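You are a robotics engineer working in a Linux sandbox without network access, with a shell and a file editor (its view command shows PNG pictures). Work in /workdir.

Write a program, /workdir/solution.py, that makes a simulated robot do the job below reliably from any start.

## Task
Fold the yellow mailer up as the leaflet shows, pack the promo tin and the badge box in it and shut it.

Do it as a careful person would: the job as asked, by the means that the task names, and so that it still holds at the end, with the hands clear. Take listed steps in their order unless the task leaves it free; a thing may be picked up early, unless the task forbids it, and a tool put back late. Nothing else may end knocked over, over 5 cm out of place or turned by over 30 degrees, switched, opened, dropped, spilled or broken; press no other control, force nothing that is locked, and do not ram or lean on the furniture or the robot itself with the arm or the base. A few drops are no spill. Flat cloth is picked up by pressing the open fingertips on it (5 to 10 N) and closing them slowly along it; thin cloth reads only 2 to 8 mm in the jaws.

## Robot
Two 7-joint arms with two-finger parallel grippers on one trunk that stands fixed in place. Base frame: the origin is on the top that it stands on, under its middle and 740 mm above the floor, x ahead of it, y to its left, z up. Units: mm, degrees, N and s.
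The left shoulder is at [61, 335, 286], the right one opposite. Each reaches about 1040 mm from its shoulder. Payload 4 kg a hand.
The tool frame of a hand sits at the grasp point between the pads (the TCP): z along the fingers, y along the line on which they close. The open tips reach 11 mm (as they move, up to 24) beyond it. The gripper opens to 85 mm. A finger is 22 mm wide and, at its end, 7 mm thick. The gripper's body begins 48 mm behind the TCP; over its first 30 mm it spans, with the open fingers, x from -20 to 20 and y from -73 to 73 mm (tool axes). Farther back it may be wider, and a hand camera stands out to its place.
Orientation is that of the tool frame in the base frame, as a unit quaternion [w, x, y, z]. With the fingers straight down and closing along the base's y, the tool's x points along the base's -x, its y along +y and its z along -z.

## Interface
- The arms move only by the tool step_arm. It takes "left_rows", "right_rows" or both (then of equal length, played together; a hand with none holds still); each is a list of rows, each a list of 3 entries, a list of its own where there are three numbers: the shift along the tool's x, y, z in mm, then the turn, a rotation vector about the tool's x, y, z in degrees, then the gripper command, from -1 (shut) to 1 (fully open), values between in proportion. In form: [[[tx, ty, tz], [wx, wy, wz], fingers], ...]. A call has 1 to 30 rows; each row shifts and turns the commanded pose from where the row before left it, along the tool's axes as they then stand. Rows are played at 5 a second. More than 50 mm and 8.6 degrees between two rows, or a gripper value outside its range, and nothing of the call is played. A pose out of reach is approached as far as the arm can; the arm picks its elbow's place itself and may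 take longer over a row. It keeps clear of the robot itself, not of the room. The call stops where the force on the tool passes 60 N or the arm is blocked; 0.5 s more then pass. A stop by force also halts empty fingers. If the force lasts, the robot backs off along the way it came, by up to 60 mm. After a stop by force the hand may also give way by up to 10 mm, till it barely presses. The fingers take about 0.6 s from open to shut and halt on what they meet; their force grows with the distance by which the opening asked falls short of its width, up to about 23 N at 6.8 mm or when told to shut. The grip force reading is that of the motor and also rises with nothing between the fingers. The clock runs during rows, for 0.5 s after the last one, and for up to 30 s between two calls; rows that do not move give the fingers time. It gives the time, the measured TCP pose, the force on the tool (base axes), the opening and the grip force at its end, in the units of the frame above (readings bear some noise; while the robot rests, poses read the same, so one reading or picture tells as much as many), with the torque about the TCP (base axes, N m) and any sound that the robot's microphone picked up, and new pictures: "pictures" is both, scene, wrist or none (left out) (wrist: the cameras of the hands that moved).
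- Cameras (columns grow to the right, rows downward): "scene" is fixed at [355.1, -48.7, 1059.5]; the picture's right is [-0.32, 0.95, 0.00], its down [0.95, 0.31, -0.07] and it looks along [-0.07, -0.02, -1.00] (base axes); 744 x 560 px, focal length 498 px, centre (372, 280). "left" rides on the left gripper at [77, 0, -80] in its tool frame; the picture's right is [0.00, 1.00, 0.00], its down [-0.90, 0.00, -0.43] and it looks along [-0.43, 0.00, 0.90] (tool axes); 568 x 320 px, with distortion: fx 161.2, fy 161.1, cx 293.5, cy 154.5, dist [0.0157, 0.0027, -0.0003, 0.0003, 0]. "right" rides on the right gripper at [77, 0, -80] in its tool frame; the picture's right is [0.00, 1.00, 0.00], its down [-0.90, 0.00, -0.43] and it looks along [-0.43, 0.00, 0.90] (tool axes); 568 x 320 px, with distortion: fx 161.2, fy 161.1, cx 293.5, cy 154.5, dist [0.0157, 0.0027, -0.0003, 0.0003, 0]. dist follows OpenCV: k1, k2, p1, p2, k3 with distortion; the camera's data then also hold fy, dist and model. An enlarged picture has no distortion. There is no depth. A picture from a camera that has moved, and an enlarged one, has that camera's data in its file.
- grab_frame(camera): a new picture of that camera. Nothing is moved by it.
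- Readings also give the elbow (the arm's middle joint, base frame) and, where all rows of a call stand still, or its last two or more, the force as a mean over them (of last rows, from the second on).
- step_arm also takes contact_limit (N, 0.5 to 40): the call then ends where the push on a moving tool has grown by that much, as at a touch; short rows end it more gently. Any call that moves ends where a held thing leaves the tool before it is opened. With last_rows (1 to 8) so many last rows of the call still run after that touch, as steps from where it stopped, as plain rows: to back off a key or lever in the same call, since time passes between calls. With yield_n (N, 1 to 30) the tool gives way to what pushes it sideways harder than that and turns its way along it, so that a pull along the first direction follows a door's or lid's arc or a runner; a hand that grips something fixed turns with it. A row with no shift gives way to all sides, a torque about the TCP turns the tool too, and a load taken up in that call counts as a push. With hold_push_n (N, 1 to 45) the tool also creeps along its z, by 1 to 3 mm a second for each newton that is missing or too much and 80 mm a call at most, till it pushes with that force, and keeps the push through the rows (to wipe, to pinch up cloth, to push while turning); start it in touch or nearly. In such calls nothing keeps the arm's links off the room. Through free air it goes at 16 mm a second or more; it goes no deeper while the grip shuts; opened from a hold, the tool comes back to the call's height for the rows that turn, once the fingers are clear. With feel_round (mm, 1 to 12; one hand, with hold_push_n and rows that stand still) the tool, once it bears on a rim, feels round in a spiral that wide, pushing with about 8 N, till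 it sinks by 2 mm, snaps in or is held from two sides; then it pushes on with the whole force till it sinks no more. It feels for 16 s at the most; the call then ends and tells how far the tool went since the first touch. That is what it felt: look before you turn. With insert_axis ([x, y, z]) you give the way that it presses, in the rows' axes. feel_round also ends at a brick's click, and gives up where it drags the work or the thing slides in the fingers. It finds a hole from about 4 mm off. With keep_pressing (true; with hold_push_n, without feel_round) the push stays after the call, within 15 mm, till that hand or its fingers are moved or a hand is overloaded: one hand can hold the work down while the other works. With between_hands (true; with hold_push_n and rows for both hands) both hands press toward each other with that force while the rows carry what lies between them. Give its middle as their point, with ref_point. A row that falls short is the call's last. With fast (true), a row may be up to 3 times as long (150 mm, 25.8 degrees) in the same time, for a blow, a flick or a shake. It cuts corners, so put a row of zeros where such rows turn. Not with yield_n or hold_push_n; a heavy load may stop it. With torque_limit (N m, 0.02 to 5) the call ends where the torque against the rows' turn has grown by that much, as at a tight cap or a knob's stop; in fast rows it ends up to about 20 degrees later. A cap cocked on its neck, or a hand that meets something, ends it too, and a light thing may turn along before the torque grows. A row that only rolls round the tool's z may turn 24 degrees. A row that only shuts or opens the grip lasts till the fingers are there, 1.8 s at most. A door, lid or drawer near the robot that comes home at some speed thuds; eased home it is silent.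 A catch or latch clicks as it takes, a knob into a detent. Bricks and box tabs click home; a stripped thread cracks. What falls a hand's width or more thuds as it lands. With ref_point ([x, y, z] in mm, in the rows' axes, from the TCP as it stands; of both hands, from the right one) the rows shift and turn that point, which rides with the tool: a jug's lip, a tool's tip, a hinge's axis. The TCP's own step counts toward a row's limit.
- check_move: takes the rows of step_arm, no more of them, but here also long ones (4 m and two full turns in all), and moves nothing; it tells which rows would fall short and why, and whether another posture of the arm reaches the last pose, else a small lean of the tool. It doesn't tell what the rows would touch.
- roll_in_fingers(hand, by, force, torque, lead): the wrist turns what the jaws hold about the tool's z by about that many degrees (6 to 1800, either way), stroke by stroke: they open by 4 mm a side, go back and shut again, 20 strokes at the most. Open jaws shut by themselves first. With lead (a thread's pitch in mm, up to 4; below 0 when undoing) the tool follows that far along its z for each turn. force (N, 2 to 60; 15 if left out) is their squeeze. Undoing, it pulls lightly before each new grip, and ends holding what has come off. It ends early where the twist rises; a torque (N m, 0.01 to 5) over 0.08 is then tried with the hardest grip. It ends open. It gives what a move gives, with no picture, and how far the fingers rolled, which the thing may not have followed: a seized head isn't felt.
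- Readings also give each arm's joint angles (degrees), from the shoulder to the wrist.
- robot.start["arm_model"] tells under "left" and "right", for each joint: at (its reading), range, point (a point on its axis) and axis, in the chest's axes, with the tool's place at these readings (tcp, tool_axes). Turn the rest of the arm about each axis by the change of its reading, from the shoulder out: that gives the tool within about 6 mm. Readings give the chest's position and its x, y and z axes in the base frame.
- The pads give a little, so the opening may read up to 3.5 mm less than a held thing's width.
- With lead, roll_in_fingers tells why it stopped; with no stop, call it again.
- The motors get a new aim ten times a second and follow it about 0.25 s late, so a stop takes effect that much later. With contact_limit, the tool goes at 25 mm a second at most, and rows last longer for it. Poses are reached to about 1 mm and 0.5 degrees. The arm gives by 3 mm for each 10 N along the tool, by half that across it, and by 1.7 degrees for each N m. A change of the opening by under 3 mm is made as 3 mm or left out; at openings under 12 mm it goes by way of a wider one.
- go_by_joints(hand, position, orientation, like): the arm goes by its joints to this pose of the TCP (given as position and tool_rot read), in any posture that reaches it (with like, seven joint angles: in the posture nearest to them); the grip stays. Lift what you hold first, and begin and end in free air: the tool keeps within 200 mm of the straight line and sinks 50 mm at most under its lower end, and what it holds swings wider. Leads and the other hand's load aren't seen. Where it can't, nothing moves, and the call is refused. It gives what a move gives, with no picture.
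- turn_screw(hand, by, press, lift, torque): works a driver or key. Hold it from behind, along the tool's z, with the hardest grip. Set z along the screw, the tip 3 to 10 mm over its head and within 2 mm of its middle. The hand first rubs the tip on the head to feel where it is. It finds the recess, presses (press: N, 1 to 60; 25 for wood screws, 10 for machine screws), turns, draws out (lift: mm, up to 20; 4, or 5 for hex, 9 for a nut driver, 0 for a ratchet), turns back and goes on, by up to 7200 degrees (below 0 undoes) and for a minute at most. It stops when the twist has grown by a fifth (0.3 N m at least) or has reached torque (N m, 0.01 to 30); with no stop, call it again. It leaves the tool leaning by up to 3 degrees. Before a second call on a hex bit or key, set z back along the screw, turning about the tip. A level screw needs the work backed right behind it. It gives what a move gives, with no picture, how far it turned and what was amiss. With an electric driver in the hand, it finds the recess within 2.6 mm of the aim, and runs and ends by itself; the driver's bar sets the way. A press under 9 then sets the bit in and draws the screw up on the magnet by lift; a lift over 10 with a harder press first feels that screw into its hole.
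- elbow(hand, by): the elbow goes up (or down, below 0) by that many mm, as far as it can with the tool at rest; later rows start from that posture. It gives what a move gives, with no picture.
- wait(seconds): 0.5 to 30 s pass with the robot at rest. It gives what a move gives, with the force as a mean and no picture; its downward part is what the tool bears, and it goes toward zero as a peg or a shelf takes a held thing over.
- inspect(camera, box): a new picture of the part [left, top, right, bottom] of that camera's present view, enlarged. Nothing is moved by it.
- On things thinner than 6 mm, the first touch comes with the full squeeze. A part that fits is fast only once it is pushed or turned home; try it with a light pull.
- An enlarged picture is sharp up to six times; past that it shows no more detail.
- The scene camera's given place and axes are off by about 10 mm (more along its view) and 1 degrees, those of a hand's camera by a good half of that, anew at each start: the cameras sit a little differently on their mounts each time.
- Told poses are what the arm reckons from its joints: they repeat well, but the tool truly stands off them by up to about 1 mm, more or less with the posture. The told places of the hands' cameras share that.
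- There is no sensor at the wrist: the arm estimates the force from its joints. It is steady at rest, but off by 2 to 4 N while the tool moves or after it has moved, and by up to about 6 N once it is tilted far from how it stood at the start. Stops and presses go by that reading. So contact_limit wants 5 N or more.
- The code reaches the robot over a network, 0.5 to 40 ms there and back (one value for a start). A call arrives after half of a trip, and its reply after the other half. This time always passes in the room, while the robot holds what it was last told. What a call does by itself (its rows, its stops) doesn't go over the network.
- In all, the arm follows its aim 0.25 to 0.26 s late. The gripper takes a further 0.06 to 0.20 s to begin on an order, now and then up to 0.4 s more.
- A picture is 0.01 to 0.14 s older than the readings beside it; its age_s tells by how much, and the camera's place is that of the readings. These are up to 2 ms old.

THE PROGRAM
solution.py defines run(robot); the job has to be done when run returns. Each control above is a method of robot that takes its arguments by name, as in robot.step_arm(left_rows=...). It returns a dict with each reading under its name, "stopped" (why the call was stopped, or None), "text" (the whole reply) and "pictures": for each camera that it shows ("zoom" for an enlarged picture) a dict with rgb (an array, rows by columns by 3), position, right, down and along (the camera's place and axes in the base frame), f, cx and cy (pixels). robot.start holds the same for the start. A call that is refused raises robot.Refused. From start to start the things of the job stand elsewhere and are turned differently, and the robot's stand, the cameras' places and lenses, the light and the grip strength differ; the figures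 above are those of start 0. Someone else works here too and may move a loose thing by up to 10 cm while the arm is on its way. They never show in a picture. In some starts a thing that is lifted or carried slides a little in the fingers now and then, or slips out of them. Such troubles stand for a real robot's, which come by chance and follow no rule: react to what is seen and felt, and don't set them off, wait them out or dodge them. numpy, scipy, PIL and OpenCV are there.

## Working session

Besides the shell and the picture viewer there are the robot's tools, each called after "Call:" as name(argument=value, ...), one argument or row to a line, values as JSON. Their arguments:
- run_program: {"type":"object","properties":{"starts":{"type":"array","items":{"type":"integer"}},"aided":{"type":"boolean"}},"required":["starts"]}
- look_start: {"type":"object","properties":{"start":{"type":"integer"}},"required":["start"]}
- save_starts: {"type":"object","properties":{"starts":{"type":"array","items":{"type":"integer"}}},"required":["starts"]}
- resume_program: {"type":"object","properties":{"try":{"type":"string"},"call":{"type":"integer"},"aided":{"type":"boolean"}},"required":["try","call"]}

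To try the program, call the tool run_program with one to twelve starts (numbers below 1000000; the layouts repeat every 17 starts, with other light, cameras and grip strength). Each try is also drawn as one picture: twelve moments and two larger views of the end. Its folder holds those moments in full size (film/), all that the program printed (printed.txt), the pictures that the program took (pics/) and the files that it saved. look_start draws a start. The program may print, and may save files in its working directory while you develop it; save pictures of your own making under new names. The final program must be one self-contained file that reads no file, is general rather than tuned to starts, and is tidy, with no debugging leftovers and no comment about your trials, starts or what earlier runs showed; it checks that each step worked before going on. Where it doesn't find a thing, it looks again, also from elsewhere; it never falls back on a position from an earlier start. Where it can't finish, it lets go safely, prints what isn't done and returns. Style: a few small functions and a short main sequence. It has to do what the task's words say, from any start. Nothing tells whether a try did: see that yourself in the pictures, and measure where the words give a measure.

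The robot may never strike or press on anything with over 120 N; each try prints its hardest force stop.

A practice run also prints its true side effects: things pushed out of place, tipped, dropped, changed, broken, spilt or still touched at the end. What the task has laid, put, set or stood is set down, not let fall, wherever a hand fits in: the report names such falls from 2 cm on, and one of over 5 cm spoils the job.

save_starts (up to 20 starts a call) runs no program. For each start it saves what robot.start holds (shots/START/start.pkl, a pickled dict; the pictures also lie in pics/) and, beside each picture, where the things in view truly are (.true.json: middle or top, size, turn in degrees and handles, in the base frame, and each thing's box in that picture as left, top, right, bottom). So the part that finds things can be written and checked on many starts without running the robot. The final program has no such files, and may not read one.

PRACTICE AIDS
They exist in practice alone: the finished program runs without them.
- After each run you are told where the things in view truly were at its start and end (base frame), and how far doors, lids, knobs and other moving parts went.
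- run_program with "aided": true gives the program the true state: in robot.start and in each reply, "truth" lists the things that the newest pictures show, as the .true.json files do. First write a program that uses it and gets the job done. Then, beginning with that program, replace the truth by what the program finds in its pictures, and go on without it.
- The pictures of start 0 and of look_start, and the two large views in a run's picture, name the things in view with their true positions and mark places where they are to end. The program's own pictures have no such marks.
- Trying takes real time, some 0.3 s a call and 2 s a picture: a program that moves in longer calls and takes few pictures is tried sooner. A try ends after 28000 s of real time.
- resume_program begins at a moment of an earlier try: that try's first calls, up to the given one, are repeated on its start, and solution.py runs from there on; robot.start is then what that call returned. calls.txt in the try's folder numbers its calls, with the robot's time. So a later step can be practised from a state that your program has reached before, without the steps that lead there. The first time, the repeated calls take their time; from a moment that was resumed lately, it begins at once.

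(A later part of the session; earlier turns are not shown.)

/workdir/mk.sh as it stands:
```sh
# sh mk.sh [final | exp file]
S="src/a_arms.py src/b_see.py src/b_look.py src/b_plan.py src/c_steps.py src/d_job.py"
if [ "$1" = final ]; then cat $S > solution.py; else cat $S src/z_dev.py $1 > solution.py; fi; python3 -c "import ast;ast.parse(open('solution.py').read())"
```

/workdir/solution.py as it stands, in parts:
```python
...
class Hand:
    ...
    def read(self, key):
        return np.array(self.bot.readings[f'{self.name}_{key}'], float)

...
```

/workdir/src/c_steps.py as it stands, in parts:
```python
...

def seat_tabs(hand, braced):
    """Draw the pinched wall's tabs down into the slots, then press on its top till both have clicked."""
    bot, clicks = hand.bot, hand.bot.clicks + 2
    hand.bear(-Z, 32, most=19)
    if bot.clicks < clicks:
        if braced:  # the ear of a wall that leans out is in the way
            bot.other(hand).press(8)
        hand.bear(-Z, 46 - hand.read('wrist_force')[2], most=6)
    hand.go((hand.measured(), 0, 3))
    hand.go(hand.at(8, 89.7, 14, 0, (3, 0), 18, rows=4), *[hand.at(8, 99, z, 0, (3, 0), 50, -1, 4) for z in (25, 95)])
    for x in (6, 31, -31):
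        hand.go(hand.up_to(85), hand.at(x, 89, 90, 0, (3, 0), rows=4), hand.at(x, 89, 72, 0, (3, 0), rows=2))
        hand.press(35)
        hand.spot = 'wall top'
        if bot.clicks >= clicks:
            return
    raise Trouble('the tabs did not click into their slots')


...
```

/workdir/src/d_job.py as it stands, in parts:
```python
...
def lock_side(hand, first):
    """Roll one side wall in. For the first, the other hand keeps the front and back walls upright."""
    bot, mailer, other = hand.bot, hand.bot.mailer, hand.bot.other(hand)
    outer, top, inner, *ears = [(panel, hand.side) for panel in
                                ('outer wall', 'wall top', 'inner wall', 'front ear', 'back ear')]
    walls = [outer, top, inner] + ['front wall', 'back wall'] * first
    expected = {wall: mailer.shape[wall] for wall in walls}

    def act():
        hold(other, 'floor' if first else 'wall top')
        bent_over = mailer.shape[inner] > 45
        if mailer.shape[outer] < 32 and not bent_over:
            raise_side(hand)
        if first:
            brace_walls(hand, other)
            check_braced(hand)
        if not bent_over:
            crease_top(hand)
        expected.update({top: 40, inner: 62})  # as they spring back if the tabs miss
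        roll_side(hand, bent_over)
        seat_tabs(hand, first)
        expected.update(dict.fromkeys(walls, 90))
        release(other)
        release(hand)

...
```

```bash
cd /workdir && cut -c1-230 runs/089*/log.txt; cp old/v088/solution_final.py solution.py
```

```text
nothing heard
#0 start R[8.0 90.3 16.0] F[0.3 2.3 -1.3] w10.4 (7)  fw=87 lbe=90 lfe=85 liw=20 low=46 lwt=6 rbe=90 rfe=90 riw=100 row=90 rwt=80  
#0 holder L[-1.7 89.3 53.4] F[1.0 1.0 6.5] w17.9     
   ! t416.0  heard: click, click
#1 run+5 R[8.1 90.5 15.8] F[-0.1 2.4 -0.9] w9.1 (6)    
#3 seat_tabs+3 R[7.9 90.1 14.9] F[1.4 4.1 28.7] w9.1 (5)  bear True  
#9 seat_tabs+6 L[-2.2 87.3 48.9] F[0.7 -0.3 12.5] w19.5 (28)  bear True fw=91 
#11 seat_tabs+7 R[7.8 90.0 14.0] F[2.8 4.6 41.9] w9.1 (12)  bear False riw=97 rwt=84 
#12 seat_tabs+8 R[7.7 90.0 13.9] F[0.6 1.2 0.9] w9.1 (12)    
#13 seat_tabs+9 R[7.7 74.1 92.7] F[1.4 1.1 -0.8] w49.9 (12)    
#14 seat_tabs+11 R[6.4 89.7 72.6] F[-0.1 1.3 1.3] (12)    
#17 seat_tabs+12 R[6.3 88.5 65.4] F[-0.3 3.6 34.6] (12)  bear True riw=86 rwt=94 
#18 seat_tabs+11 R[31.7 89.0 72.1] F[0.9 2.4 1.7] (12)    
#21 seat_tabs+12 R[30.9 88.1 65.5] F[2.0 4.3 36.4] (12)  bear True  
#22 seat_tabs+11 R[-30.4 90.0 72.3] F[-0.0 1.3 2.1] (13)    
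#25 seat_tabs+12 R[-31.4 87.9 65.5] F[1.4 3.0 35.2] (13)  bear True lfe=88 
the tabs did not click into their slots
clicks 2
#26 release+3 L[-3.6 88.1 147.3] F[1.4 0.5 1.0] (34)   bw=88 lid=-7 
#28 park+5 L[-20.8 219.6 198.0] F[1.3 -0.9 0.1] (34) E[0.8 -0.3 -1.7 0.1 0.2 0.2]   
   JUMP yellow mailer [287.0, -59.0, 2.0] -87.0 -> [268.0, -60.0, 2.0] -89.0
#29 release+3 R[6.3 90.2 111.4] F[-0.3 1.9 -0.3]    lid=-1 M[20,0,2|-2|0] 
#30 park+5 R[-20.4 219.4 200.8] F[0.5 2.4 0.0]  E[0.4 0.6 1.1 0.1 0.1 -0.0]  lbe=84 M[20,0,2|-2|0] 
#30 end R[-20.4 219.4 200.8] F[0.5 2.4 0.0]   lbe=84 liw=20 low=44 lwt=6 rbe=90 riw=85 row=90 rwt=94 M[20,0,2|-2|0] M[20,0,2|-2|0] 
== #31 shot0 mailer q0.95 err[-1.1 -0.5 -0.3] lbe80 rbe85 lfe87 rfe87 liw14/20 riw62/85 low52/44 row87 rwt40/94 bw85 fw90 lid1
== #31 shot0 mailer q0.95 err[-1.7 -0.2 -0.4] lbe80 rbe84/90 lfe87 rfe87 liw15/20 riw54/85 low53/44 row86 rwt31/94 bw85 fw90 lid1
```

```bash
cd /workdir && python3 - <<'EOF'
p='src/c_steps.py'; s=open(p).read()
def rep(s,a,b):
    assert s.count(a)==1,a
    return s.replace(a,b)
s=rep(s,'''def seat_tabs(hand, braced):
    """Draw the pinched wall's tabs down into the slots, then press on its top till both have clicked."""
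    bot, clicks = hand.bot, hand.bot.clicks + 2
''','''def seat_tabs(hand, braced, clicks):
    """Draw the pinched wall's tabs down into the slots, then press on its top till `clicks` have been heard in all."""
    bot = hand.bot
''')
s=rep(s,'''    for x in (6, 31, -31):
''','''    for x in (6, 31, -31, 6):  # the middle, over each tab if need be, and the middle again
''')
s=rep(s,'''        if bot.clicks >= clicks:
            return
''','''        if x == 6 and bot.clicks >= clicks:
            return
''')
open(p,'w').write(s)
p='src/d_job.py'; s=open(p).read()
s=rep(s,"    expected = {wall: mailer.shape[wall] for wall in walls}\n","    expected, clicks = {wall: mailer.shape[wall] for wall in walls}, bot.clicks + 2\n")
s=rep(s,"seat_tabs(hand, first)","seat_tabs(hand, first, clicks)")
open(p,'w').write(s)
EOF
sh mk.sh final && awk 'length>120' solution.py | wc -l; grep -n -E "open\(|pickle|truth|log\(|CHECKPOINT|TODO" solution.py; mkdir -p old/v090 && cp src/*.py old/v090/ && cp solution.py old/v090/solution_final.py; diff old/v088/solution_final.py solution.py
```

```text
0
860,862c860,862
< def seat_tabs(hand, braced):
<     """Draw the pinched wall's tabs down into the slots, then press on its top till both have clicked."""
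<     bot, clicks = hand.bot, hand.bot.clicks + 2
---
> def seat_tabs(hand, braced, clicks):
>     """Draw the pinched wall's tabs down into the slots, then press on its top till `clicks` have been heard in all."""
>     bot = hand.bot
870c870
<     for x in (6, 31, -31):
---
>     for x in (6, 31, -31, 6):  # the middle, over each tab if need be, and the middle again
874c874
<         if bot.clicks >= clicks:
---
>         if x == 6 and bot.clicks >= clicks:
1188c1188
<     expected = {wall: mailer.shape[wall] for wall in walls}
---
>     expected, clicks = {wall: mailer.shape[wall] for wall in walls}, bot.clicks + 2
1202c1202
<         seat_tabs(hand, first)
---
>         seat_tabs(hand, first, clicks)
```

Call:
run_program(
  starts=[147,134,135,136,137],
)

```text
start 147: the program ran to its end; ended at 753 s after 345 calls; force stops 0; side effects: none; picture: runs/090_start147/film.png
truly, at the start (base frame, mm): yellow mailer middle [212.0, -87.0, 2.0], turned 120.0 degrees; promo tin middle [250.0, 265.0, 10.0], turned 152.0 degrees; yellow mailer inside top [209.0, -89.0, 3.0], turned 120.0 degrees; badge box middle [204.0, -335.0, 10.0], turned -37.0 degrees; yellow mailer left inner wall middle [309.0, -255.0, 2.0], turned to 0.0 degrees (shut 90.0, open 0.0); yellow mailer front wall middle [291.0, -42.0, 2.0], turned to 0.0 degrees (shut 90.0, open 0.0); yellow mailer left wall top middle [292.0, -226.0, 2.0], turned to 0.0 degrees (shut 90.0, open 0.0); yellow mailer right front ear middle [232.0, 58.0, 2.0], turned to -0.0 degrees (shut 90.0, open 0.0); yellow mailer left front ear middle [348.0, -143.0, 2.0], turned to -0.0 degrees (shut 90.0, open 0.0); yellow mailer left outer wall middle [275.0, -195.0, 2.0], turned to -0.0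 degrees (shut 90.0, open 0.0); yellow mailer left back ear middle [193.0, -232.0, 2.0], turned to 0.0 degrees (shut 90.0, open 0.0); yellow mailer right outer wall middle [150.0, 21.0, 2.0], turned to -0.0 degrees (shut 90.0, open 0.0); yellow mailer right wall top middle [133.0, 52.0, 2.0], turned to 0.0 degrees (shut 90.0, open 0.0); yellow mailer right inner wall middle [116.0, 81.0, 2.0], turned to 0.0 degrees (shut 90.0, open 0.0)
truly, at the end (base frame, mm): yellow mailer middle [289.0, -53.0, 2.0], turned -87.0 degrees; promo tin middle [288.0, -9.0, 13.0], turned -88.0 degrees; yellow mailer inside top [293.0, -53.0, 3.0], turned -87.0 degrees; badge box middle [293.0, -98.0, 13.0], turned 93.0 degrees; yellow mailer left wall top middle [284.0, 37.0, 64.0], turned to 92.4 degrees (shut 90.0, open 0.0); yellow mailer right wall top middle [293.0, -143.0, 64.0], turned to 92.7 degrees (shut 90.0, open 0.0); yellow mailer left outer wall middle [284.0, 40.0, 33.0], turned to 89.6 degrees (shut 90.0, open 0.0); yellow mailer right outer wall middle [293.0, -147.0, 33.0], turned to 89.6 degrees (shut 90.0, open 0.0); yellow mailer left lid wing middle [286.0, 28.0, 39.0], turned to 91.6 degrees (shut 90.0, open 0.0); yellow mailer left inner wall middle [285.0, 33.0, 33.0], turned to 86.9 degrees (shut 90.0, open 0.0); yellow mailer right lid wing middle [293.0, -135.0, 39.0], turned to 90.9 degrees (shut 90.0, open 0.0); yellow mailer right back ear middle [325.0, -142.0, 31.0], turned to 89.5 degrees (shut 90.0, open 0.0); yellow mailer right inner wall middle [293.0, -139.0, 33.0], turned to 86.6 degrees (shut 90.0, open 0.0); yellow mailer lid middle [289.0, -53.0, 62.0], turned to 91.2 degrees (shut 90.0, open 0.0); yellow mailer back wall middle [347.0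, -50.0, 33.0], turned to 91.0 degrees (shut 90.0, open 0.0); yellow mailer tuck flap middle [232.0, -56.0, 32.0], turned to 88.4 degrees (shut 90.0, open 0.0)
truly, parts that move: yellow mailer left inner wall turns from 90 (shut) to 0 (open) degrees: 0 at the start, 0 to 110.3 on the way, 86.9 at the end; yellow mailer front wall turns from 90 (shut) to 0 (open) degrees: 0 at the start, 0 to 116 on the way, 89.3 at the end; yellow mailer left wall top turns from 90 (shut) to 0 (open) degrees: 0 at the start, 0 to 94.2 on the way, 92.4 at the end; yellow mailer right front ear turns from 90 (shut) to 0 (open) degrees: -0 at the start, -1.4 to 172 on the way, 89.5 at the end; yellow mailer left front ear turns from 90 (shut) to 0 (open) degrees: -0 at the start, -0 to 172 on the way, 89.5 at the end; yellow mailer left outer wall turns from 90 (shut) to 0 (open) degrees: -0 at the start, -0.1 to 105.5 on the way, 89.6 at the end; yellow mailer left back ear turns from 90 (shut) to 0 (open) degrees: 0 at the start, 0 to 164.9 on the way, 89.5 at the end; yellow mailer right outer wall turns from 90 (shut) to 0 (open) degrees: -0 at the start, -0 to 104.6 on the way, 89.6 at the end
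The mailer is folded, packed and shut.

start 134: the program ran to its end; ended at 765 s after 355 calls; force stops 0; side effects: none; picture: runs/090_start134/film.png
truly, at the start (base frame, mm): yellow mailer middle [190.0, -41.0, 2.0], turned 70.0 degrees; promo tin middle [229.0, 286.0, 10.0], turned 167.0 degrees; yellow mailer inside top [186.0, -40.0, 3.0], turned 70.0 degrees; badge box middle [256.0, -267.0, 10.0], turned 95.0 degrees; yellow mailer right front ear middle [314.0, 37.0, 2.0], turned to -0.0 degrees (shut 90.0, open 0.0); yellow mailer right inner wall middle [258.0, 141.0, 2.0], turned to 0.0 degrees (shut 90.0, open 0.0); yellow mailer right wall top middle [246.0, 109.0, 2.0], turned to 0.0 degrees (shut 90.0, open 0.0); yellow mailer right outer wall middle [234.0, 76.0, 2.0], turned to -0.0 degrees (shut 90.0, open 0.0); yellow mailer left front ear middle [233.0, -181.0, 2.0], turned to -0.0 degrees (shut 90.0, open 0.0); yellow mailer front wall middle [275.0, -73.0, 2.0], turned to 0.0 degrees (shut 90.0, open 0.0); yellow mailer right back ear middle [147.0, 99.0, 2.0], turned to 0.0 degrees (shut 90.0, open 0.0)
truly, at the end (base frame, mm): yellow mailer middle [288.0, 35.0, 2.0], turned -89.0 degrees; promo tin middle [291.0, 78.0, 13.0], turned 90.0 degrees; yellow mailer inside top [292.0, 35.0, 3.0], turned -89.0 degrees; badge box middle [290.0, -10.0, 13.0], turned -90.0 degrees; yellow mailer left wall top middle [287.0, 125.0, 64.0], turned to 92.3 degrees (shut 90.0, open 0.0); yellow mailer right wall top middle [289.0, -56.0, 64.0], turned to 92.2 degrees (shut 90.0, open 0.0); yellow mailer left outer wall middle [287.0, 128.0, 33.0], turned to 89.6 degrees (shut 90.0, open 0.0); yellow mailer left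 lid wing middle [288.0, 116.0, 39.0], turned to 91.2 degrees (shut 90.0, open 0.0); yellow mailer right outer wall middle [289.0, -59.0, 33.0], turned to 89.6 degrees (shut 90.0, open 0.0); yellow mailer left inner wall middle [287.0, 121.0, 33.0], turned to 87.0 degrees (shut 90.0, open 0.0); yellow mailer right lid wing middle [290.0, -47.0, 39.0], turned to 91.4 degrees (shut 90.0, open 0.0); yellow mailer right back ear middle [322.0, -55.0, 31.0], turned to 89.5 degrees (shut 90.0, open 0.0); yellow mailer right inner wall middle [289.0, -52.0, 33.0], turned to 87.2 degrees (shut 90.0, open 0.0); yellow mailer lid middle [289.0, 35.0, 62.0], turned to 91.1 degrees (shut 90.0, open 0.0); yellow mailer back wall middle [347.0, 35.0, 33.0], turned to 91.1 degrees (shut 90.0, open 0.0); green patch lead middle [243.0, 440.0, 3.0]
truly, parts that move: yellow mailer right front ear turns from 90 (shut) to 0 (open) degrees: -0 at the start, -0 to 172 on the way, 89.5 at the end; yellow mailer right inner wall turns from 90 (shut) to 0 (open) degrees: 0 at the start, 0 to 110.4 on the way, 87.2 at the end; yellow mailer right wall top turns from 90 (shut) to 0 (open) degrees: 0 at the start, 0 to 94.1 on the way, 92.2 at the end; yellow mailer right outer wall turns from 90 (shut) to 0 (open) degrees: -0 at the start, -0.1 to 103.5 on the way, 89.6 at the end; yellow mailer left front ear turns from 90 (shut) to 0 (open) degrees: -0 at the start, -1.4 to 172 on the way, 89.5 at the end; yellow mailer front wall turns from 90 (shut) to 0 (open) degrees: 0 at the start, 0 to 116.6 on the way, 89.3 at the end; yellow mailer right back ear turns from 90 (shut) to 0 (open) degrees: 0 at the start, 0 to 164.1 on the way, 89.5 at the end; yellow mailer left outer wall turns from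 90 (shut) to 0 (open) degrees: -0 at the start, -0.1 to 103.2 on the way, 89.6 at the end
The mailer is folded, packed and shut.

start 135: the program ran to its end; ended at 758 s after 346 calls; force stops 0; side effects: none; picture: runs/090_start135/film.png
truly, at the start (base frame, mm): yellow mailer middle [259.0, -62.0, 2.0], turned 126.0 degrees; promo tin middle [272.0, 308.0, 10.0], turned 71.0 degrees; yellow mailer inside top [256.0, -64.0, 3.0], turned 126.0 degrees; yellow mailer front wall middle [332.0, -10.0, 2.0], turned to 0.0 degrees (shut 90.0, open 0.0); yellow mailer left inner wall middle [372.0, -220.0, 2.0], turned to 0.0 degrees (shut 90.0, open 0.0); yellow mailer right front ear middle [264.0, 84.0, 2.0], turned to -0.0 degrees (shut 90.0, open 0.0); yellow mailer left wall top middle [352.0, -192.0, 2.0], turned to 0.0 degrees (shut 90.0, open 0.0); yellow mailer left front ear middle [399.0, -105.0, 2.0], turned to -0.0 degrees (shut 90.0, open 0.0); yellow mailer left outer wall middle [332.0, -164.0, 2.0], turned to -0.0 degrees (shut 90.0, open 0.0); yellow mailer left back ear middle [254.0, -208.0, 2.0], turned to 0.0 degrees (shut 90.0, open 0.0); green patch lead middle [293.0, 390.0, 3.0]; yellow mailer right outer wall middle [186.0, 40.0, 2.0], turned to -0.0 degrees (shut 90.0, open 0.0); yellow mailer right wall top middle [166.0, 68.0, 2.0], turned to 0.0 degrees (shut 90.0, open 0.0); yellow mailer left lid wing middle [174.0, -253.0, 2.0], turned to 0.0 degrees (shut 90.0, open 0.0); yellow mailer right inner wall middle [146.0, 96.0, 2.0], turned to 0.0 degrees (shut 90.0, open 0.0)
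truly, at the end (base frame, mm): yellow mailer middle [332.0, -18.0, 2.0], turned -90.0 degrees; promo tin middle [334.0, 26.0, 13.0], turned -90.0 degrees; yellow mailer inside top [336.0, -18.0, 3.0], turned -90.0 degrees; badge box middle [333.0, -60.0, 13.0], turned -90.0 degrees; yellow mailer left wall top middle [331.0, 72.0, 64.0], turned to 92.2 degrees (shut 90.0, open 0.0); yellow mailer right wall top middle [332.0, -108.0, 64.0], turned to 92.3 degrees (shut 90.0, open 0.0); yellow mailer left outer wall middle [331.0, 75.0, 33.0], turned to 89.6 degrees (shut 90.0, open 0.0); yellow mailer right outer wall middle [332.0, -112.0, 33.0], turned to 89.6 degrees (shut 90.0, open 0.0); yellow mailer left lid wing middle [332.0, 63.0, 39.0], turned to 91.3 degrees (shut 90.0, open 0.0); yellow mailer right lid wing middle [333.0, -100.0, 39.0], turned to 91.5 degrees (shut 90.0, open 0.0); yellow mailer right back ear middle [364.0, -108.0, 31.0], turned to 89.5 degrees (shut 90.0, open 0.0); yellow mailer left inner wall middle [331.0, 68.0, 33.0], turned to 87.1 degrees (shut 90.0, open 0.0); yellow mailer right inner wall middle [332.0, -105.0, 33.0], turned to 87.0 degrees (shut 90.0, open 0.0); yellow mailer lid middle [332.0, -18.0, 62.0], turned to 91.1 degrees (shut 90.0, open 0.0); yellow mailer back wall middle [390.0, -18.0, 33.0], turned to 91.1 degrees (shut 90.0, open 0.0); green patch lead middle [293.0, 390.0, 3.0]
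truly, parts that move: yellow mailer front wall turns from 90 (shut) to 0 (open) degrees: 0 at the start, 0 to 115 on the way, 89.3 at the end; yellow mailer left inner wall turns from 90 (shut) to 0 (open) degrees: 0 at the start, 0 to 109.7 on the way, 87.1 at the end; yellow mailer right front ear turns from 90 (shut) to 0 (open) degrees: -0 at the start, -0 to 171 on the way, 89.5 at the end; yellow mailer left wall top turns from 90 (shut) to 0 (open) degrees: 0 at the start, 0 to 94.1 on the way, 92.2 at the end; yellow mailer left front ear turns from 90 (shut) to 0 (open) degrees: -0 at the start, -0 to 170.3 on the way, 89.5 at the end; yellow mailer left outer wall turns from 90 (shut) to 0 (open) degrees: -0 at the start, -0.1 to 103.6 on the way, 89.6 at the end; yellow mailer left back ear turns from 90 (shut) to 0 (open) degrees: 0 at the start, 0 to 163.4 on the way, 89.5 at the end; yellow mailer right outer wall turns from 90 (shut) to 0 (open) degrees: -0 at the start, -0.1 to 102.6 on the way, 89.6 at the end
The mailer is folded, packed and shut.

start 136: the program ran to its end; ended at 758 s after 351 calls; force stops 0; side effects: none; picture: runs/090_start136/film.png
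truly, at the start (base frame, mm): yellow mailer middle [261.0, -49.0, 2.0], turned 74.0 degrees; promo tin middle [220.0, 252.0, 10.0], turned -65.0 degrees; yellow mailer inside top [257.0, -48.0, 3.0], turned 74.0 degrees; badge box middle [319.0, -318.0, 10.0], turned 88.0 degrees; yellow mailer right front ear middle [379.0, 38.0, 2.0], turned to -0.0 degrees (shut 90.0, open 0.0); yellow mailer right inner wall middle [315.0, 137.0, 2.0], turned to 0.0 degrees (shut 90.0, open 0.0); yellow mailer right wall top middle [305.0, 105.0, 2.0], turned to 0.0 degrees (shut 90.0, open 0.0); yellow mailer left front ear middle [315.0, -185.0, 2.0], turned to -0.0 degrees (shut 90.0, open 0.0); yellow mailer right outer wall middle [296.0, 71.0, 2.0], turned to -0.0 degrees (shut 90.0, open 0.0); yellow mailer front wall middle [348.0, -74.0, 2.0], turned to 0.0 degrees (shut 90.0, open 0.0); yellow mailer left inner wall middle [207.0, -236.0, 2.0], turned to 0.0 degrees (shut 90.0, open 0.0); yellow mailer left wall top middle [217.0, -203.0, 2.0], turned to 0.0 degrees (shut 90.0, open 0.0); yellow mailer right back ear middle [207.0, 87.0, 2.0], turned to 0.0 degrees (shut 90.0, open 0.0); yellow mailer left outer wall middle [226.0, -169.0, 2.0], turned to -0.0 degrees (shut 90.0, open 0.0); green patch lead middle [293.0, 390.0, 3.0]; yellow mailer back wall middle [174.0, -24.0, 2.0], turned to -0.0 degrees (shut 90.0, open 0.0)
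truly, at the end (base frame, mm): yellow mailer middle [336.0, 5.0, 2.0], turned -88.0 degrees; promo tin middle [333.0, 50.0, 13.0], turned 91.0 degrees; yellow mailer inside top [340.0, 5.0, 3.0], turned -88.0 degrees; badge box middle [337.0, -40.0, 13.0], turned -88.0 degrees; yellow mailer left wall top middle [333.0, 95.0, 64.0], turned to 92.2 degrees (shut 90.0, open 0.0); yellow mailer right wall top middle [339.0, -85.0, 64.0], turned to 91.9 degrees (shut 90.0, open 0.0); yellow mailer left outer wall middle [333.0, 98.0, 33.0], turned to 89.6 degrees (shut 90.0, open 0.0); yellow mailer right outer wall middle [339.0, -89.0, 33.0], turned to 89.6 degrees (shut 90.0, open 0.0); yellow mailer left lid wing middle [334.0, 86.0, 39.0], turned to 91.0 degrees (shut 90.0, open 0.0); yellow mailer right lid wing middle [339.0, -76.0, 39.0], turned to 91.7 degrees (shut 90.0, open 0.0); yellow mailer left inner wall middle [333.0, 91.0, 33.0], turned to 87.2 degrees (shut 90.0, open 0.0); yellow mailer right back ear middle [371.0, -84.0, 31.0], turned to 89.5 degrees (shut 90.0, open 0.0); yellow mailer right inner wall middle [339.0, -81.0, 33.0], turned to 87.4 degrees (shut 90.0, open 0.0); yellow mailer lid middle [336.0, 5.0, 62.0], turned to 91.1 degrees (shut 90.0, open 0.0); green patch lead middle [293.0, 390.0, 3.0]; yellow mailer back wall middle [394.0, 7.0, 33.0], turned to 91.1 degrees (shut 90.0, open 0.0)
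truly, parts that move: yellow mailer right front ear turns from 90 (shut) to 0 (open) degrees: -0 at the start, -0 to 171.9 on the way, 89.5 at the end; yellow mailer right inner wall turns from 90 (shut) to 0 (open) degrees: 0 at the start, 0 to 109.7 on the way, 87.4 at the end; yellow mailer right wall top turns from 90 (shut) to 0 (open) degrees: 0 at the start, 0 to 94.2 on the way, 91.9 at the end; yellow mailer left front ear turns from 90 (shut) to 0 (open) degrees: -0 at the start, -0 to 172 on the way, 89.5 at the end; yellow mailer right outer wall turns from 90 (shut) to 0 (open) degrees: -0 at the start, -0.1 to 103.6 on the way, 89.6 at the end; yellow mailer front wall turns from 90 (shut) to 0 (open) degrees: 0 at the start, 0 to 116.7 on the way, 89.3 at the end; yellow mailer left inner wall turns from 90 (shut) to 0 (open) degrees: 0 at the start, 0 to 110.3 on the way, 87.2 at the end; yellow mailer left wall top turns from 90 (shut) to 0 (open) degrees: 0 at the start, 0 to 94.2 on the way, 92.2 at the end
The mailer is folded, packed and shut.

start 137: the program ran to its end; ended at 764 s after 350 calls; force stops 0; side effects: none; picture: runs/090_start137/film.png
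truly, at the start (base frame, mm): yellow mailer middle [256.0, -76.0, 2.0], turned 85.0 degrees; promo tin middle [302.0, 264.0, 10.0], turned -86.0 degrees; yellow mailer inside top [252.0, -76.0, 3.0], turned 85.0 degrees; badge box middle [233.0, -392.0, 10.0], turned -118.0 degrees; yellow mailer right front ear middle [354.0, 32.0, 2.0], turned to -0.0 degrees (shut 90.0, open 0.0); yellow mailer right inner wall middle [272.0, 117.0, 2.0], turned to 0.0 degrees (shut 90.0, open 0.0); yellow mailer right wall top middle [269.0, 83.0, 2.0], turned to 0.0 degrees (shut 90.0, open 0.0); yellow mailer right outer wall middle [266.0, 48.0, 2.0], turned to -0.0 degrees (shut 90.0, open 0.0); yellow mailer front wall middle [345.0, -84.0, 2.0], turned to 0.0 degrees (shut 90.0, open 0.0); yellow mailer right back ear middle [177.0, 47.0, 2.0], turned to 0.0 degrees (shut 90.0, open 0.0); yellow mailer left front ear middle [335.0, -200.0, 2.0], turned to -0.0 degrees (shut 90.0, open 0.0); yellow mailer back wall middle [165.0, -69.0, 2.0], turned to -0.0 degrees (shut 90.0, open 0.0); green patch lead middle [293.0, 390.0, 3.0]
truly, at the end (base frame, mm): yellow mailer middle [336.0, -50.0, 2.0], turned -89.0 degrees; promo tin middle [337.0, -7.0, 13.0], turned 91.0 degrees; yellow mailer inside top [340.0, -50.0, 3.0], turned -89.0 degrees; badge box middle [339.0, -94.0, 13.0], turned 92.0 degrees; yellow mailer left wall top middle [334.0, 40.0, 64.0], turned to 92.3 degrees (shut 90.0, open 0.0); yellow mailer right wall top middle [338.0, -140.0, 64.0], turned to 92.2 degrees (shut 90.0, open 0.0); yellow mailer left outer wall middle [334.0, 44.0, 33.0], turned to 89.6 degrees (shut 90.0, open 0.0); yellow mailer right outer wall middle [338.0, -143.0,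 33.0], turned to 89.6 degrees (shut 90.0, open 0.0); yellow mailer left lid wing middle [335.0, 32.0, 39.0], turned to 91.0 degrees (shut 90.0, open 0.0); yellow mailer right lid wing middle [339.0, -131.0, 39.0], turned to 91.9 degrees (shut 90.0, open 0.0); yellow mailer right back ear middle [370.0, -139.0, 31.0], turned to 89.5 degrees (shut 90.0, open 0.0); yellow mailer left inner wall middle [334.0, 36.0, 33.0], turned to 87.1 degrees (shut 90.0, open 0.0); yellow mailer right inner wall middle [338.0, -136.0, 33.0], turned to 87.2 degrees (shut 90.0, open 0.0); yellow mailer lid middle [336.0, -50.0, 62.0], turned to 91.2 degrees (shut 90.0, open 0.0); yellow mailer back wall middle [394.0, -48.0, 33.0], turned to 91.0 degrees (shut 90.0, open 0.0); yellow mailer tuck flap middle [280.0, -51.0, 32.0], turned to 88.4 degrees (shut 90.0, open 0.0)
truly, parts that move: yellow mailer right front ear turns from 90 (shut) to 0 (open) degrees: -0 at the start, -0 to 169.4 on the way, 89.5 at the end; yellow mailer right inner wall turns from 90 (shut) to 0 (open) degrees: 0 at the start, 0 to 109.7 on the way, 87.2 at the end; yellow mailer right wall top turns from 90 (shut) to 0 (open) degrees: 0 at the start, 0 to 94.1 on the way, 92.2 at the end; yellow mailer right outer wall turns from 90 (shut) to 0 (open) degrees: -0 at the start, -0.1 to 99.4 on the way, 89.6 at the end; yellow mailer front wall turns from 90 (shut) to 0 (open) degrees: 0 at the start, 0 to 116.7 on the way, 89.3 at the end; yellow mailer right back ear turns from 90 (shut) to 0 (open) degrees: 0 at the start, 0 to 162 on the way, 89.5 at the end; yellow mailer left front ear turns from 90 (shut) to 0 (open) degrees: -0 at the start, -0 to 171.9 on the way, 89.5 at the end; yellow mailer back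 wall turns from 90 (shut) to 0 (open) degrees: -0 at the start, -0.1 to 106.5 on the way, 91 at the end
The mailer is folded, packed and shut.
```

Call:
run_program(
  starts=[138,139,140,141,142],
)

```text
start 138: the program ran to its end; ended at 780 s after 356 calls; force stops 0; side effects: none; picture: runs/091_start138/film.png
truly, at the start (base frame, mm): yellow mailer middle [219.0, -54.0, 2.0], turned 86.0 degrees; promo tin middle [182.0, 254.0, 10.0], turned -111.0 degrees; yellow mailer inside top [215.0, -54.0, 3.0], turned 86.0 degrees; badge box middle [271.0, -344.0, 10.0], turned -126.0 degrees; yellow mailer right front ear middle [316.0, 56.0, 2.0], turned to -0.0 degrees (shut 90.0, open 0.0); yellow mailer front wall middle [309.0, -60.0, 2.0], turned to 0.0 degrees (shut 90.0, open 0.0); yellow mailer left front ear middle [299.0, -176.0, 2.0], turned to -0.0 degrees (shut 90.0, open 0.0); yellow mailer right outer wall middle [228.0, 71.0, 2.0], turned to -0.0 degrees (shut 90.0, open 0.0); yellow mailer right wall top middle [231.0, 106.0, 2.0], turned to 0.0 degrees (shut 90.0, open 0.0); yellow mailer right inner wall middle [233.0, 140.0, 2.0], turned to 0.0 degrees (shut 90.0, open 0.0); yellow mailer left inner wall middle [205.0, -247.0, 2.0], turned to 0.0 degrees (shut 90.0, open 0.0); yellow mailer left wall top middle [207.0, -213.0, 2.0], turned to 0.0 degrees (shut 90.0, open 0.0); yellow mailer left outer wall middle [210.0, -178.0, 2.0], turned to -0.0 degrees (shut 90.0, open 0.0); yellow mailer right back ear middle [138.0, 69.0, 2.0], turned to 0.0 degrees (shut 90.0, open 0.0); yellow mailer back wall middle [128.0, -47.0, 2.0], turned to -0.0 degrees (shut 90.0, open 0.0); yellow mailer left back ear middle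 [121.0, -163.0, 2.0], turned to 0.0 degrees (shut 90.0, open 0.0)
truly, at the end (base frame, mm): yellow mailer middle [285.0, -18.0, 2.0], turned -88.0 degrees; promo tin middle [285.0, 24.0, 13.0], turned 93.0 degrees; yellow mailer inside top [289.0, -18.0, 3.0], turned -88.0 degrees; badge box middle [290.0, -63.0, 13.0], turned 93.0 degrees; yellow mailer left wall top middle [281.0, 72.0, 64.0], turned to 92.6 degrees (shut 90.0, open 0.0); yellow mailer right wall top middle [289.0, -108.0, 64.0], turned to 92.2 degrees (shut 90.0, open 0.0); yellow mailer left outer wall middle [281.0, 76.0, 33.0], turned to 89.6 degrees (shut 90.0, open 0.0); yellow mailer left lid wing middle [282.0, 64.0, 39.0], turned to 91.0 degrees (shut 90.0, open 0.0); yellow mailer right outer wall middle [289.0, -111.0, 33.0], turned to 89.6 degrees (shut 90.0, open 0.0); yellow mailer left inner wall middle [282.0, 69.0, 33.0], turned to 86.8 degrees (shut 90.0, open 0.0); yellow mailer right lid wing middle [289.0, -99.0, 39.0], turned to 90.8 degrees (shut 90.0, open 0.0); yellow mailer right back ear middle [321.0, -106.0, 31.0], turned to 89.5 degrees (shut 90.0, open 0.0); yellow mailer right inner wall middle [289.0, -104.0, 33.0], turned to 87.2 degrees (shut 90.0, open 0.0); yellow mailer lid middle [286.0, -18.0, 62.0], turned to 91.2 degrees (shut 90.0, open 0.0); yellow mailer back wall middle [344.0, -15.0, 33.0], turned to 91.0 degrees (shut 90.0, open 0.0); yellow mailer tuck flap middle [229.0, -20.0, 32.0], turned to 88.4 degrees (shut 90.0, open 0.0)
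truly, parts that move: yellow mailer right front ear turns from 90 (shut) to 0 (open) degrees: -0 at the start, -0 to 171.3 on the way, 89.5 at the end; yellow mailer front wall turns from 90 (shut) to 0 (open) degrees: 0 at the start, 0 to 115.7 on the way, 89.3 at the end; yellow mailer left front ear turns from 90 (shut) to 0 (open) degrees: -0 at the start, -0 to 172 on the way, 89.5 at the end; yellow mailer right outer wall turns from 90 (shut) to 0 (open) degrees: -0 at the start, -0.1 to 101.5 on the way, 89.6 at the end; yellow mailer right wall top turns from 90 (shut) to 0 (open) degrees: 0 at the start, 0 to 94.2 on the way, 92.2 at the end; yellow mailer right inner wall turns from 90 (shut) to 0 (open) degrees: 0 at the start, 0 to 108.6 on the way, 87.2 at the end; yellow mailer left inner wall turns from 90 (shut) to 0 (open) degrees: 0 at the start, 0 to 108.9 on the way, 86.8 at the end; yellow mailer left wall top turns from 90 (shut) to 0 (open) degrees: 0 at the start, 0 to 94.1 on the way, 92.6 at the end
The mailer is folded, packed and shut.

start 139: the program ran to its end; ended at 744 s after 336 calls; force stops 0; side effects: none; picture: runs/091_start139/film.png
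truly, at the start (base frame, mm): yellow mailer middle [228.0, -77.0, 2.0], turned 103.0 degrees; promo tin middle [152.0, 239.0, 10.0], turned -137.0 degrees; yellow mailer inside top [224.0, -78.0, 3.0], turned 103.0 degrees; badge box middle [205.0, -372.0, 10.0], turned -47.0 degrees; yellow mailer left inner wall middle [273.0, -266.0, 2.0], turned to 0.0 degrees (shut 90.0, open 0.0); yellow mailer left wall top middle [265.0, -232.0, 2.0], turned to 0.0 degrees (shut 90.0, open 0.0); yellow mailer left front ear middle [342.0, -169.0, 2.0], turned to -0.0 degrees (shut 90.0, open 0.0); yellow mailer left outer wall middle [257.0, -198.0, 2.0], turned to -0.0 degrees (shut 90.0, open 0.0); yellow mailer front wall middle [316.0, -56.0, 2.0], turned to 0.0 degrees (shut 90.0, open 0.0); yellow mailer right front ear middle [288.0, 57.0, 2.0], turned to -0.0 degrees (shut 90.0, open 0.0); yellow mailer left back ear middle [168.0, -211.0, 2.0], turned to 0.0 degrees (shut 90.0, open 0.0)
truly, at the end (base frame, mm): yellow mailer middle [337.0, -8.0, 2.0], turned -88.0 degrees; promo tin middle [337.0, 36.0, 13.0], turned 91.0 degrees; yellow mailer inside top [341.0, -8.0, 3.0], turned -88.0 degrees; badge box middle [340.0, -49.0, 13.0], turned 92.0 degrees; yellow mailer left wall top middle [334.0, 82.0, 64.0], turned to 92.2 degrees (shut 90.0, open 0.0); yellow mailer right wall top middle [340.0, -98.0, 64.0], turned to 92.0 degrees (shut 90.0, open 0.0); yellow mailer left outer wall middle [334.0, 86.0, 33.0], turned to 89.6 degrees (shut 90.0, open 0.0); yellow mailer left lid wing middle [335.0, 74.0, 39.0], turned to 91.1 degrees (shut 90.0, open 0.0); yellow mailer right outer wall middle [340.0, -101.0, 33.0], turned to 89.6 degrees (shut 90.0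, open 0.0); yellow mailer left inner wall middle [335.0, 79.0, 33.0], turned to 87.2 degrees (shut 90.0, open 0.0); yellow mailer right lid wing middle [340.0, -89.0, 39.0], turned to 92.1 degrees (shut 90.0, open 0.0); yellow mailer right back ear middle [372.0, -97.0, 31.0], turned to 89.5 degrees (shut 90.0, open 0.0); yellow mailer right inner wall middle [339.0, -94.0, 33.0], turned to 87.4 degrees (shut 90.0, open 0.0); yellow mailer lid middle [337.0, -8.0, 62.0], turned to 91.2 degrees (shut 90.0, open 0.0); green patch lead middle [293.0, 390.0, 3.0]; yellow mailer back wall middle [395.0, -6.0, 33.0], turned to 91.0 degrees (shut 90.0, open 0.0)
truly, parts that move: yellow mailer left inner wall turns from 90 (shut) to 0 (open) degrees: 0 at the start, 0 to 109.5 on the way, 87.2 at the end; yellow mailer left wall top turns from 90 (shut) to 0 (open) degrees: 0 at the start, 0 to 94 on the way, 92.2 at the end; yellow mailer left front ear turns from 90 (shut) to 0 (open) degrees: -0 at the start, -0 to 172 on the way, 89.5 at the end; yellow mailer left outer wall turns from 90 (shut) to 0 (open) degrees: -0 at the start, -0.1 to 103.9 on the way, 89.6 at the end; yellow mailer front wall turns from 90 (shut) to 0 (open) degrees: 0 at the start, 0 to 116.6 on the way, 89.3 at the end; yellow mailer right front ear turns from 90 (shut) to 0 (open) degrees: -0 at the start, -0 to 171.8 on the way, 89.5 at the end; yellow mailer left back ear turns from 90 (shut) to 0 (open) degrees: 0 at the start, 0 to 163.8 on the way, 89.5 at the end; yellow mailer right inner wall turns from 90 (shut) to 0 (open) degrees: 0 at the start, 0 to 109.5 on the way, 87.4 at the end
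The mailer is folded, packed and shut.

start 140: the program ran to its end; ended at 761 s after 342 calls; force stops 0; side effects: none; picture: runs/091_start140/film.png
truly, at the start (base frame, mm): yellow mailer middle [285.0, -117.0, 2.0], turned 117.0 degrees; promo tin middle [145.0, 207.0, 10.0], turned -63.0 degrees; yellow mailer inside top [281.0, -119.0, 3.0], turned 117.0 degrees; badge box middle [229.0, -387.0, 10.0], turned -40.0 degrees; yellow mailer front wall middle [365.0, -76.0, 2.0], turned to 0.0 degrees (shut 90.0, open 0.0); yellow mailer right front ear middle [311.0, 27.0, 2.0], turned to -0.0 degrees (shut 90.0, open 0.0); yellow mailer right outer wall middle [228.0, -6.0, 2.0], turned to -0.0 degrees (shut 90.0, open 0.0); yellow mailer left front ear middle [417.0, -180.0, 2.0], turned to -0.0 degrees (shut 90.0, open 0.0); yellow mailer right wall top middle [212.0, 25.0, 2.0], turned to 0.0 degrees (shut 90.0, open 0.0); yellow mailer left outer wall middle [342.0, -229.0, 2.0], turned to -0.0 degrees (shut 90.0, open 0.0); yellow mailer right inner wall middle [196.0, 56.0, 2.0], turned to 0.0 degrees (shut 90.0, open 0.0); yellow mailer back wall middle [204.0, -159.0, 2.0], turned to -0.0 degrees (shut 90.0, open 0.0); yellow mailer right back ear middle [153.0, -54.0, 2.0], turned to 0.0 degrees (shut 90.0, open 0.0); yellow mailer left wall top middle [358.0, -260.0, 2.0], turned to 0.0 degrees (shut 90.0, open 0.0); yellow mailer left back ear middle [258.0, -261.0, 2.0], turned to 0.0 degrees (shut 90.0, open 0.0); yellow mailer left inner wall middle [373.0, -290.0, 2.0], turned to 0.0 degrees (shut 90.0, open 0.0)
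truly, at the end (base frame, mm): yellow mailer middle [333.0, -17.0, 2.0], turned -89.0 degrees; promo tin middle [332.0, 28.0, 13.0], turned 91.0 degrees; yellow mailer inside top [337.0, -17.0, 3.0], turned -89.0 degrees; badge box middle [336.0, -62.0, 13.0], turned 92.0 degrees; yellow mailer right wall top middle [335.0, -107.0, 64.0], turned to 92.2 degrees (shut 90.0, open 0.0); yellow mailer left wall top middle [331.0, 73.0, 64.0], turned to 92.3 degrees (shut 90.0, open 0.0); yellow mailer right outer wall middle [335.0, -110.0, 33.0], turned to 89.6 degrees (shut 90.0, open 0.0); yellow mailer left outer wall middle [331.0, 77.0, 33.0], turned to 89.6 degrees (shut 90.0, open 0.0); yellow mailer right lid wing middle [336.0, -98.0, 39.0], turned to 91.6 degrees (shut 90.0, open 0.0); yellow mailer left lid wing middle [332.0, 64.0, 39.0], turned to 92.0 degrees (shut 90.0, open 0.0); yellow mailer right back ear middle [367.0, -106.0, 31.0], turned to 89.5 degrees (shut 90.0, open 0.0); yellow mailer right inner wall middle [335.0, -103.0, 33.0], turned to 87.2 degrees (shut 90.0, open 0.0); yellow mailer left inner wall middle [331.0, 70.0, 33.0], turned to 87.0 degrees (shut 90.0, open 0.0); yellow mailer lid middle [334.0, -17.0, 62.0], turned to 91.2 degrees (shut 90.0, open 0.0); green patch lead middle [293.0, 390.0, 3.0]; yellow mailer back wall middle [392.0, -15.0, 33.0], turned to 91.0 degrees (shut 90.0, open 0.0)
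truly, parts that move: yellow mailer front wall turns from 90 (shut) to 0 (open) degrees: 0 at the start, 0 to 114.5 on the way, 89.3 at the end; yellow mailer right front ear turns from 90 (shut) to 0 (open) degrees: -0 at the start, -0 to 171.9 on the way, 89.5 at the end; yellow mailer right outer wall turns from 90 (shut) to 0 (open) degrees: -0 at the start, -0.1 to 104.8 on the way, 89.6 at the end; yellow mailer left front ear turns from 90 (shut) to 0 (open) degrees: -0 at the start, -0 to 172 on the way, 89.5 at the end; yellow mailer right wall top turns from 90 (shut) to 0 (open) degrees: 0 at the start, -0.4 to 94.2 on the way, 92.2 at the end; yellow mailer left outer wall turns from 90 (shut) to 0 (open) degrees: -0 at the start, -0.1 to 104.3 on the way, 89.6 at the end; yellow mailer right inner wall turns from 90 (shut) to 0 (open) degrees: 0 at the start, 0 to 105.8 on the way, 87.2 at the end; yellow mailer back wall turns from 90 (shut) to 0 (open) degrees: -0 at the start, -0.2 to 107 on the way, 91 at the end
The mailer is folded, packed and shut.

start 141: the program ran to its end; ended at 763 s after 350 calls; force stops 0; side effects: none; picture: runs/091_start141/film.png
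truly, at the start (base frame, mm): yellow mailer middle [248.0, -22.0, 2.0], turned 120.0 degrees; promo tin middle [170.0, 276.0, 10.0], turned 146.0 degrees; yellow mailer inside top [244.0, -24.0, 3.0], turned 120.0 degrees; badge box middle [253.0, -335.0, 10.0], turned -91.0 degrees; yellow mailer left inner wall middle [346.0, -189.0, 2.0], turned to 0.0 degrees (shut 90.0, open 0.0); yellow mailer left wall top middle [328.0, -159.0, 2.0], turned to 0.0 degrees (shut 90.0, open 0.0); yellow mailer left front ear middle [383.0, -77.0, 2.0], turned to -0.0 degrees (shut 90.0, open 0.0); yellow mailer left outer wall middle [311.0, -129.0, 2.0], turned to -0.0 degrees (shut 90.0, open 0.0); yellow mailer front wall middle [326.0, 24.0, 2.0], turned to 0.0 degrees (shut 90.0, open 0.0); yellow mailer right front ear middle [266.0, 124.0, 2.0], turned to -0.0 degrees (shut 90.0, open 0.0); yellow mailer left back ear middle [229.0, -167.0, 2.0], turned to 0.0 degrees (shut 90.0, open 0.0); green patch lead middle [293.0, 390.0, 3.0]; yellow mailer left lid wing middle [146.0, -203.0, 2.0], turned to 0.0 degrees (shut 90.0, open 0.0); yellow mailer right outer wall middle [185.0, 86.0, 2.0], turned to -0.0 degrees (shut 90.0, open 0.0); yellow mailer right wall top middle [167.0, 116.0, 2.0], turned to 0.0 degrees (shut 90.0, open 0.0); green patch plug middle [184.0, 369.0, 7.0], turned 90.0 degrees
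truly, at the end (base frame, mm): yellow mailer middle [335.0, 14.0, 2.0], turned -88.0 degrees; promo tin middle [331.0, 60.0, 13.0], turned -88.0 degrees; yellow mailer inside top [339.0, 14.0, 3.0], turned -88.0 degrees; badge box middle [338.0, -29.0, 13.0], turned 92.0 degrees; yellow mailer right wall top middle [339.0, -76.0, 64.0], turned to 93.1 degrees (shut 90.0, open 0.0); yellow mailer left wall top middle [332.0, 104.0, 64.0], turned to 92.2 degrees (shut 90.0, open 0.0); yellow mailer right outer wall middle [339.0, -79.0, 33.0], turned to 89.6 degrees (shut 90.0, open 0.0); yellow mailer left outer wall middle [332.0, 108.0, 33.0], turned to 89.6 degrees (shut 90.0, open 0.0); yellow mailer right lid wing middle [339.0, -67.0, 39.0], turned to 91.0 degrees (shut 90.0, open 0.0); yellow mailer left lid wing middle [333.0, 96.0, 39.0], turned to 91.2 degrees (shut 90.0, open 0.0); yellow mailer right back ear middle [371.0, -75.0, 31.0], turned to 89.5 degrees (shut 90.0, open 0.0); yellow mailer right inner wall middle [338.0, -72.0, 33.0], turned to 86.3 degrees (shut 90.0, open 0.0); yellow mailer left inner wall middle [333.0, 101.0, 33.0], turned to 87.2 degrees (shut 90.0, open 0.0); yellow mailer lid middle [336.0, 14.0, 62.0], turned to 91.1 degrees (shut 90.0, open 0.0); green patch lead middle [293.0, 390.0, 3.0]; yellow mailer back wall middle [394.0, 16.0, 33.0], turned to 91.1 degrees (shut 90.0, open 0.0)
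truly, parts that move: yellow mailer left inner wall turns from 90 (shut) to 0 (open) degrees: 0 at the start, 0 to 109.7 on the way, 87.2 at the end; yellow mailer left wall top turns from 90 (shut) to 0 (open) degrees: 0 at the start, 0 to 94 on the way, 92.2 at the end; yellow mailer left front ear turns from 90 (shut) to 0 (open) degrees: -0 at the start, -0 to 171.7 on the way, 89.5 at the end; yellow mailer left outer wall turns from 90 (shut) to 0 (open) degrees: -0 at the start, -0.1 to 104.3 on the way, 89.6 at the end; yellow mailer front wall turns from 90 (shut) to 0 (open) degrees: 0 at the start, 0 to 115.9 on the way, 89.3 at the end; yellow mailer right front ear turns from 90 (shut) to 0 (open) degrees: -0 at the start, -0 to 171.6 on the way, 89.5 at the end; yellow mailer left back ear turns from 90 (shut) to 0 (open) degrees: 0 at the start, 0 to 164.2 on the way, 89.5 at the end; yellow mailer left lid wing turns from 90 (shut) to 0 (open) degrees: 0 at the start, -1.9 to 172 on the way, 91.2 at the end
The mailer is folded, packed and shut.

start 142: the program ran to its end; ended at 780 s after 344 calls; force stops 0; side effects: none; picture: runs/091_start142/film.png
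truly, at the start (base frame, mm): yellow mailer middle [228.0, -3.0, 2.0], turned 60.0 degrees; promo tin middle [242.0, 349.0, 10.0], turned 56.0 degrees; yellow mailer inside top [224.0, -1.0, 3.0], turned 60.0 degrees; badge box middle [252.0, -270.0, 10.0], turned -103.0 degrees; yellow mailer right inner wall middle [324.0, 166.0, 2.0], turned to 0.0 degrees (shut 90.0, open 0.0); yellow mailer right wall top middle [307.0, 136.0, 2.0], turned to 0.0 degrees (shut 90.0, open 0.0); yellow mailer right front ear middle [363.0, 54.0, 2.0], turned to -0.0 degrees (shut 90.0, open 0.0); yellow mailer right outer wall middle [290.0, 106.0, 2.0], turned to -0.0 degrees (shut 90.0, open 0.0); yellow mailer right back ear middle [208.0, 142.0, 2.0], turned to 0.0 degrees (shut 90.0, open 0.0); yellow mailer front wall middle [306.0, -48.0, 2.0], turned to 0.0 degrees (shut 90.0, open 0.0); yellow mailer left front ear middle [248.0, -148.0, 2.0], turned to -0.0 degrees (shut 90.0, open 0.0); yellow mailer right lid wing middle [124.0, 178.0, 2.0], turned to 0.0 degrees (shut 90.0, open 0.0); yellow mailer back wall middle [149.0, 42.0, 2.0], turned to -0.0 degrees (shut 90.0, open 0.0); green patch lead middle [243.0, 440.0, 3.0]; yellow mailer left outer wall middle [166.0, -111.0, 2.0], turned to -0.0 degrees (shut 90.0, open 0.0); yellow mailer left wall top middle [149.0, -142.0, 2.0], turned to 0.0 degrees (shut 90.0, open 0.0)
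truly, at the end (base frame, mm): yellow mailer middle [291.0, 37.0, 2.0], turned -90.0 degrees; promo tin middle [290.0, 80.0, 13.0], turned -90.0 degrees; yellow mailer inside top [295.0, 37.0, 3.0], turned -90.0 degrees; badge box middle [293.0, -7.0, 13.0], turned 90.0 degrees; yellow mailer left wall top middle [291.0, 127.0, 64.0], turned to 92.3 degrees (shut 90.0, open 0.0); yellow mailer right wall top middle [290.0, -53.0, 64.0], turned to 92.8 degrees (shut 90.0, open 0.0); yellow mailer left outer wall middle [291.0, 131.0, 33.0], turned to 89.6 degrees (shut 90.0, open 0.0); yellow mailer left lid wing middle [292.0, 119.0, 39.0], turned to 91.4 degrees (shut 90.0, open 0.0); yellow mailer right outer wall middle [290.0, -56.0, 33.0], turned to 89.6 degrees (shut 90.0, open 0.0); yellow mailer left inner wall middle [291.0, 124.0, 33.0], turned to 87.0 degrees (shut 90.0, open 0.0); yellow mailer right lid wing middle [291.0, -44.0, 39.0], turned to 91.4 degrees (shut 90.0, open 0.0); yellow mailer right back ear middle [323.0, -53.0, 31.0], turned to 89.5 degrees (shut 90.0, open 0.0); yellow mailer right inner wall middle [290.0, -49.0, 33.0], turned to 86.6 degrees (shut 90.0, open 0.0); yellow mailer lid middle [291.0, 37.0, 62.0], turned to 91.2 degrees (shut 90.0, open 0.0); yellow mailer back wall middle [349.0, 37.0, 33.0], turned to 91.0 degrees (shut 90.0, open 0.0); green patch lead middle [243.0, 440.0, 3.0]
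truly, parts that move: yellow mailer right inner wall turns from 90 (shut) to 0 (open) degrees: 0 at the start, 0 to 101 on the way, 86.6 at the end; yellow mailer right wall top turns from 90 (shut) to 0 (open) degrees: 0 at the start, -0.2 to 94.3 on the way, 92.8 at the end; yellow mailer right front ear turns from 90 (shut) to 0 (open) degrees: -0 at the start, -0 to 171.5 on the way, 89.5 at the end; yellow mailer right outer wall turns from 90 (shut) to 0 (open) degrees: -0 at the start, -0.1 to 104.1 on the way, 89.6 at the end; yellow mailer right back ear turns from 90 (shut) to 0 (open) degrees: 0 at the start, 0 to 162.4 on the way, 89.5 at the end; yellow mailer front wall turns from 90 (shut) to 0 (open) degrees: 0 at the start, 0 to 116.2 on the way, 89.3 at the end; yellow mailer left front ear turns from 90 (shut) to 0 (open) degrees: -0 at the start, -3.6 to 172 on the way, 89.5 at the end; yellow mailer right lid wing turns from 90 (shut) to 0 (open) degrees: 0 at the start, -0.5 to 172 on the way, 91.4 at the end
The mailer is folded, packed and shut.
```

```bash
cd /workdir; cmp solution.py old/v090/solution_final.py && echo same; for d in runs/090_* runs/091_*; do echo $d $(grep -c grab_frame $d/calls.txt) $(grep -c -E "elbow|go_by" $d/calls.txt) $(cat $d/printed.txt | head -2); done
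```

```text
same
runs/090_start134 56 2 The mailer is folded, packed and shut.
runs/090_start135 51 2 The mailer is folded, packed and shut.
runs/090_start136 51 2 The mailer is folded, packed and shut.
runs/090_start137 52 2 The mailer is folded, packed and shut.
runs/090_start147 51 2 The mailer is folded, packed and shut.
runs/091_start138 55 2 The mailer is folded, packed and shut.
runs/091_start139 49 2 The mailer is folded, packed and shut.
runs/091_start140 51 2 The mailer is folded, packed and shut.
runs/091_start141 51 2 The mailer is folded, packed and shut.
runs/091_start142 56 2 The mailer is folded, packed and shut.
```

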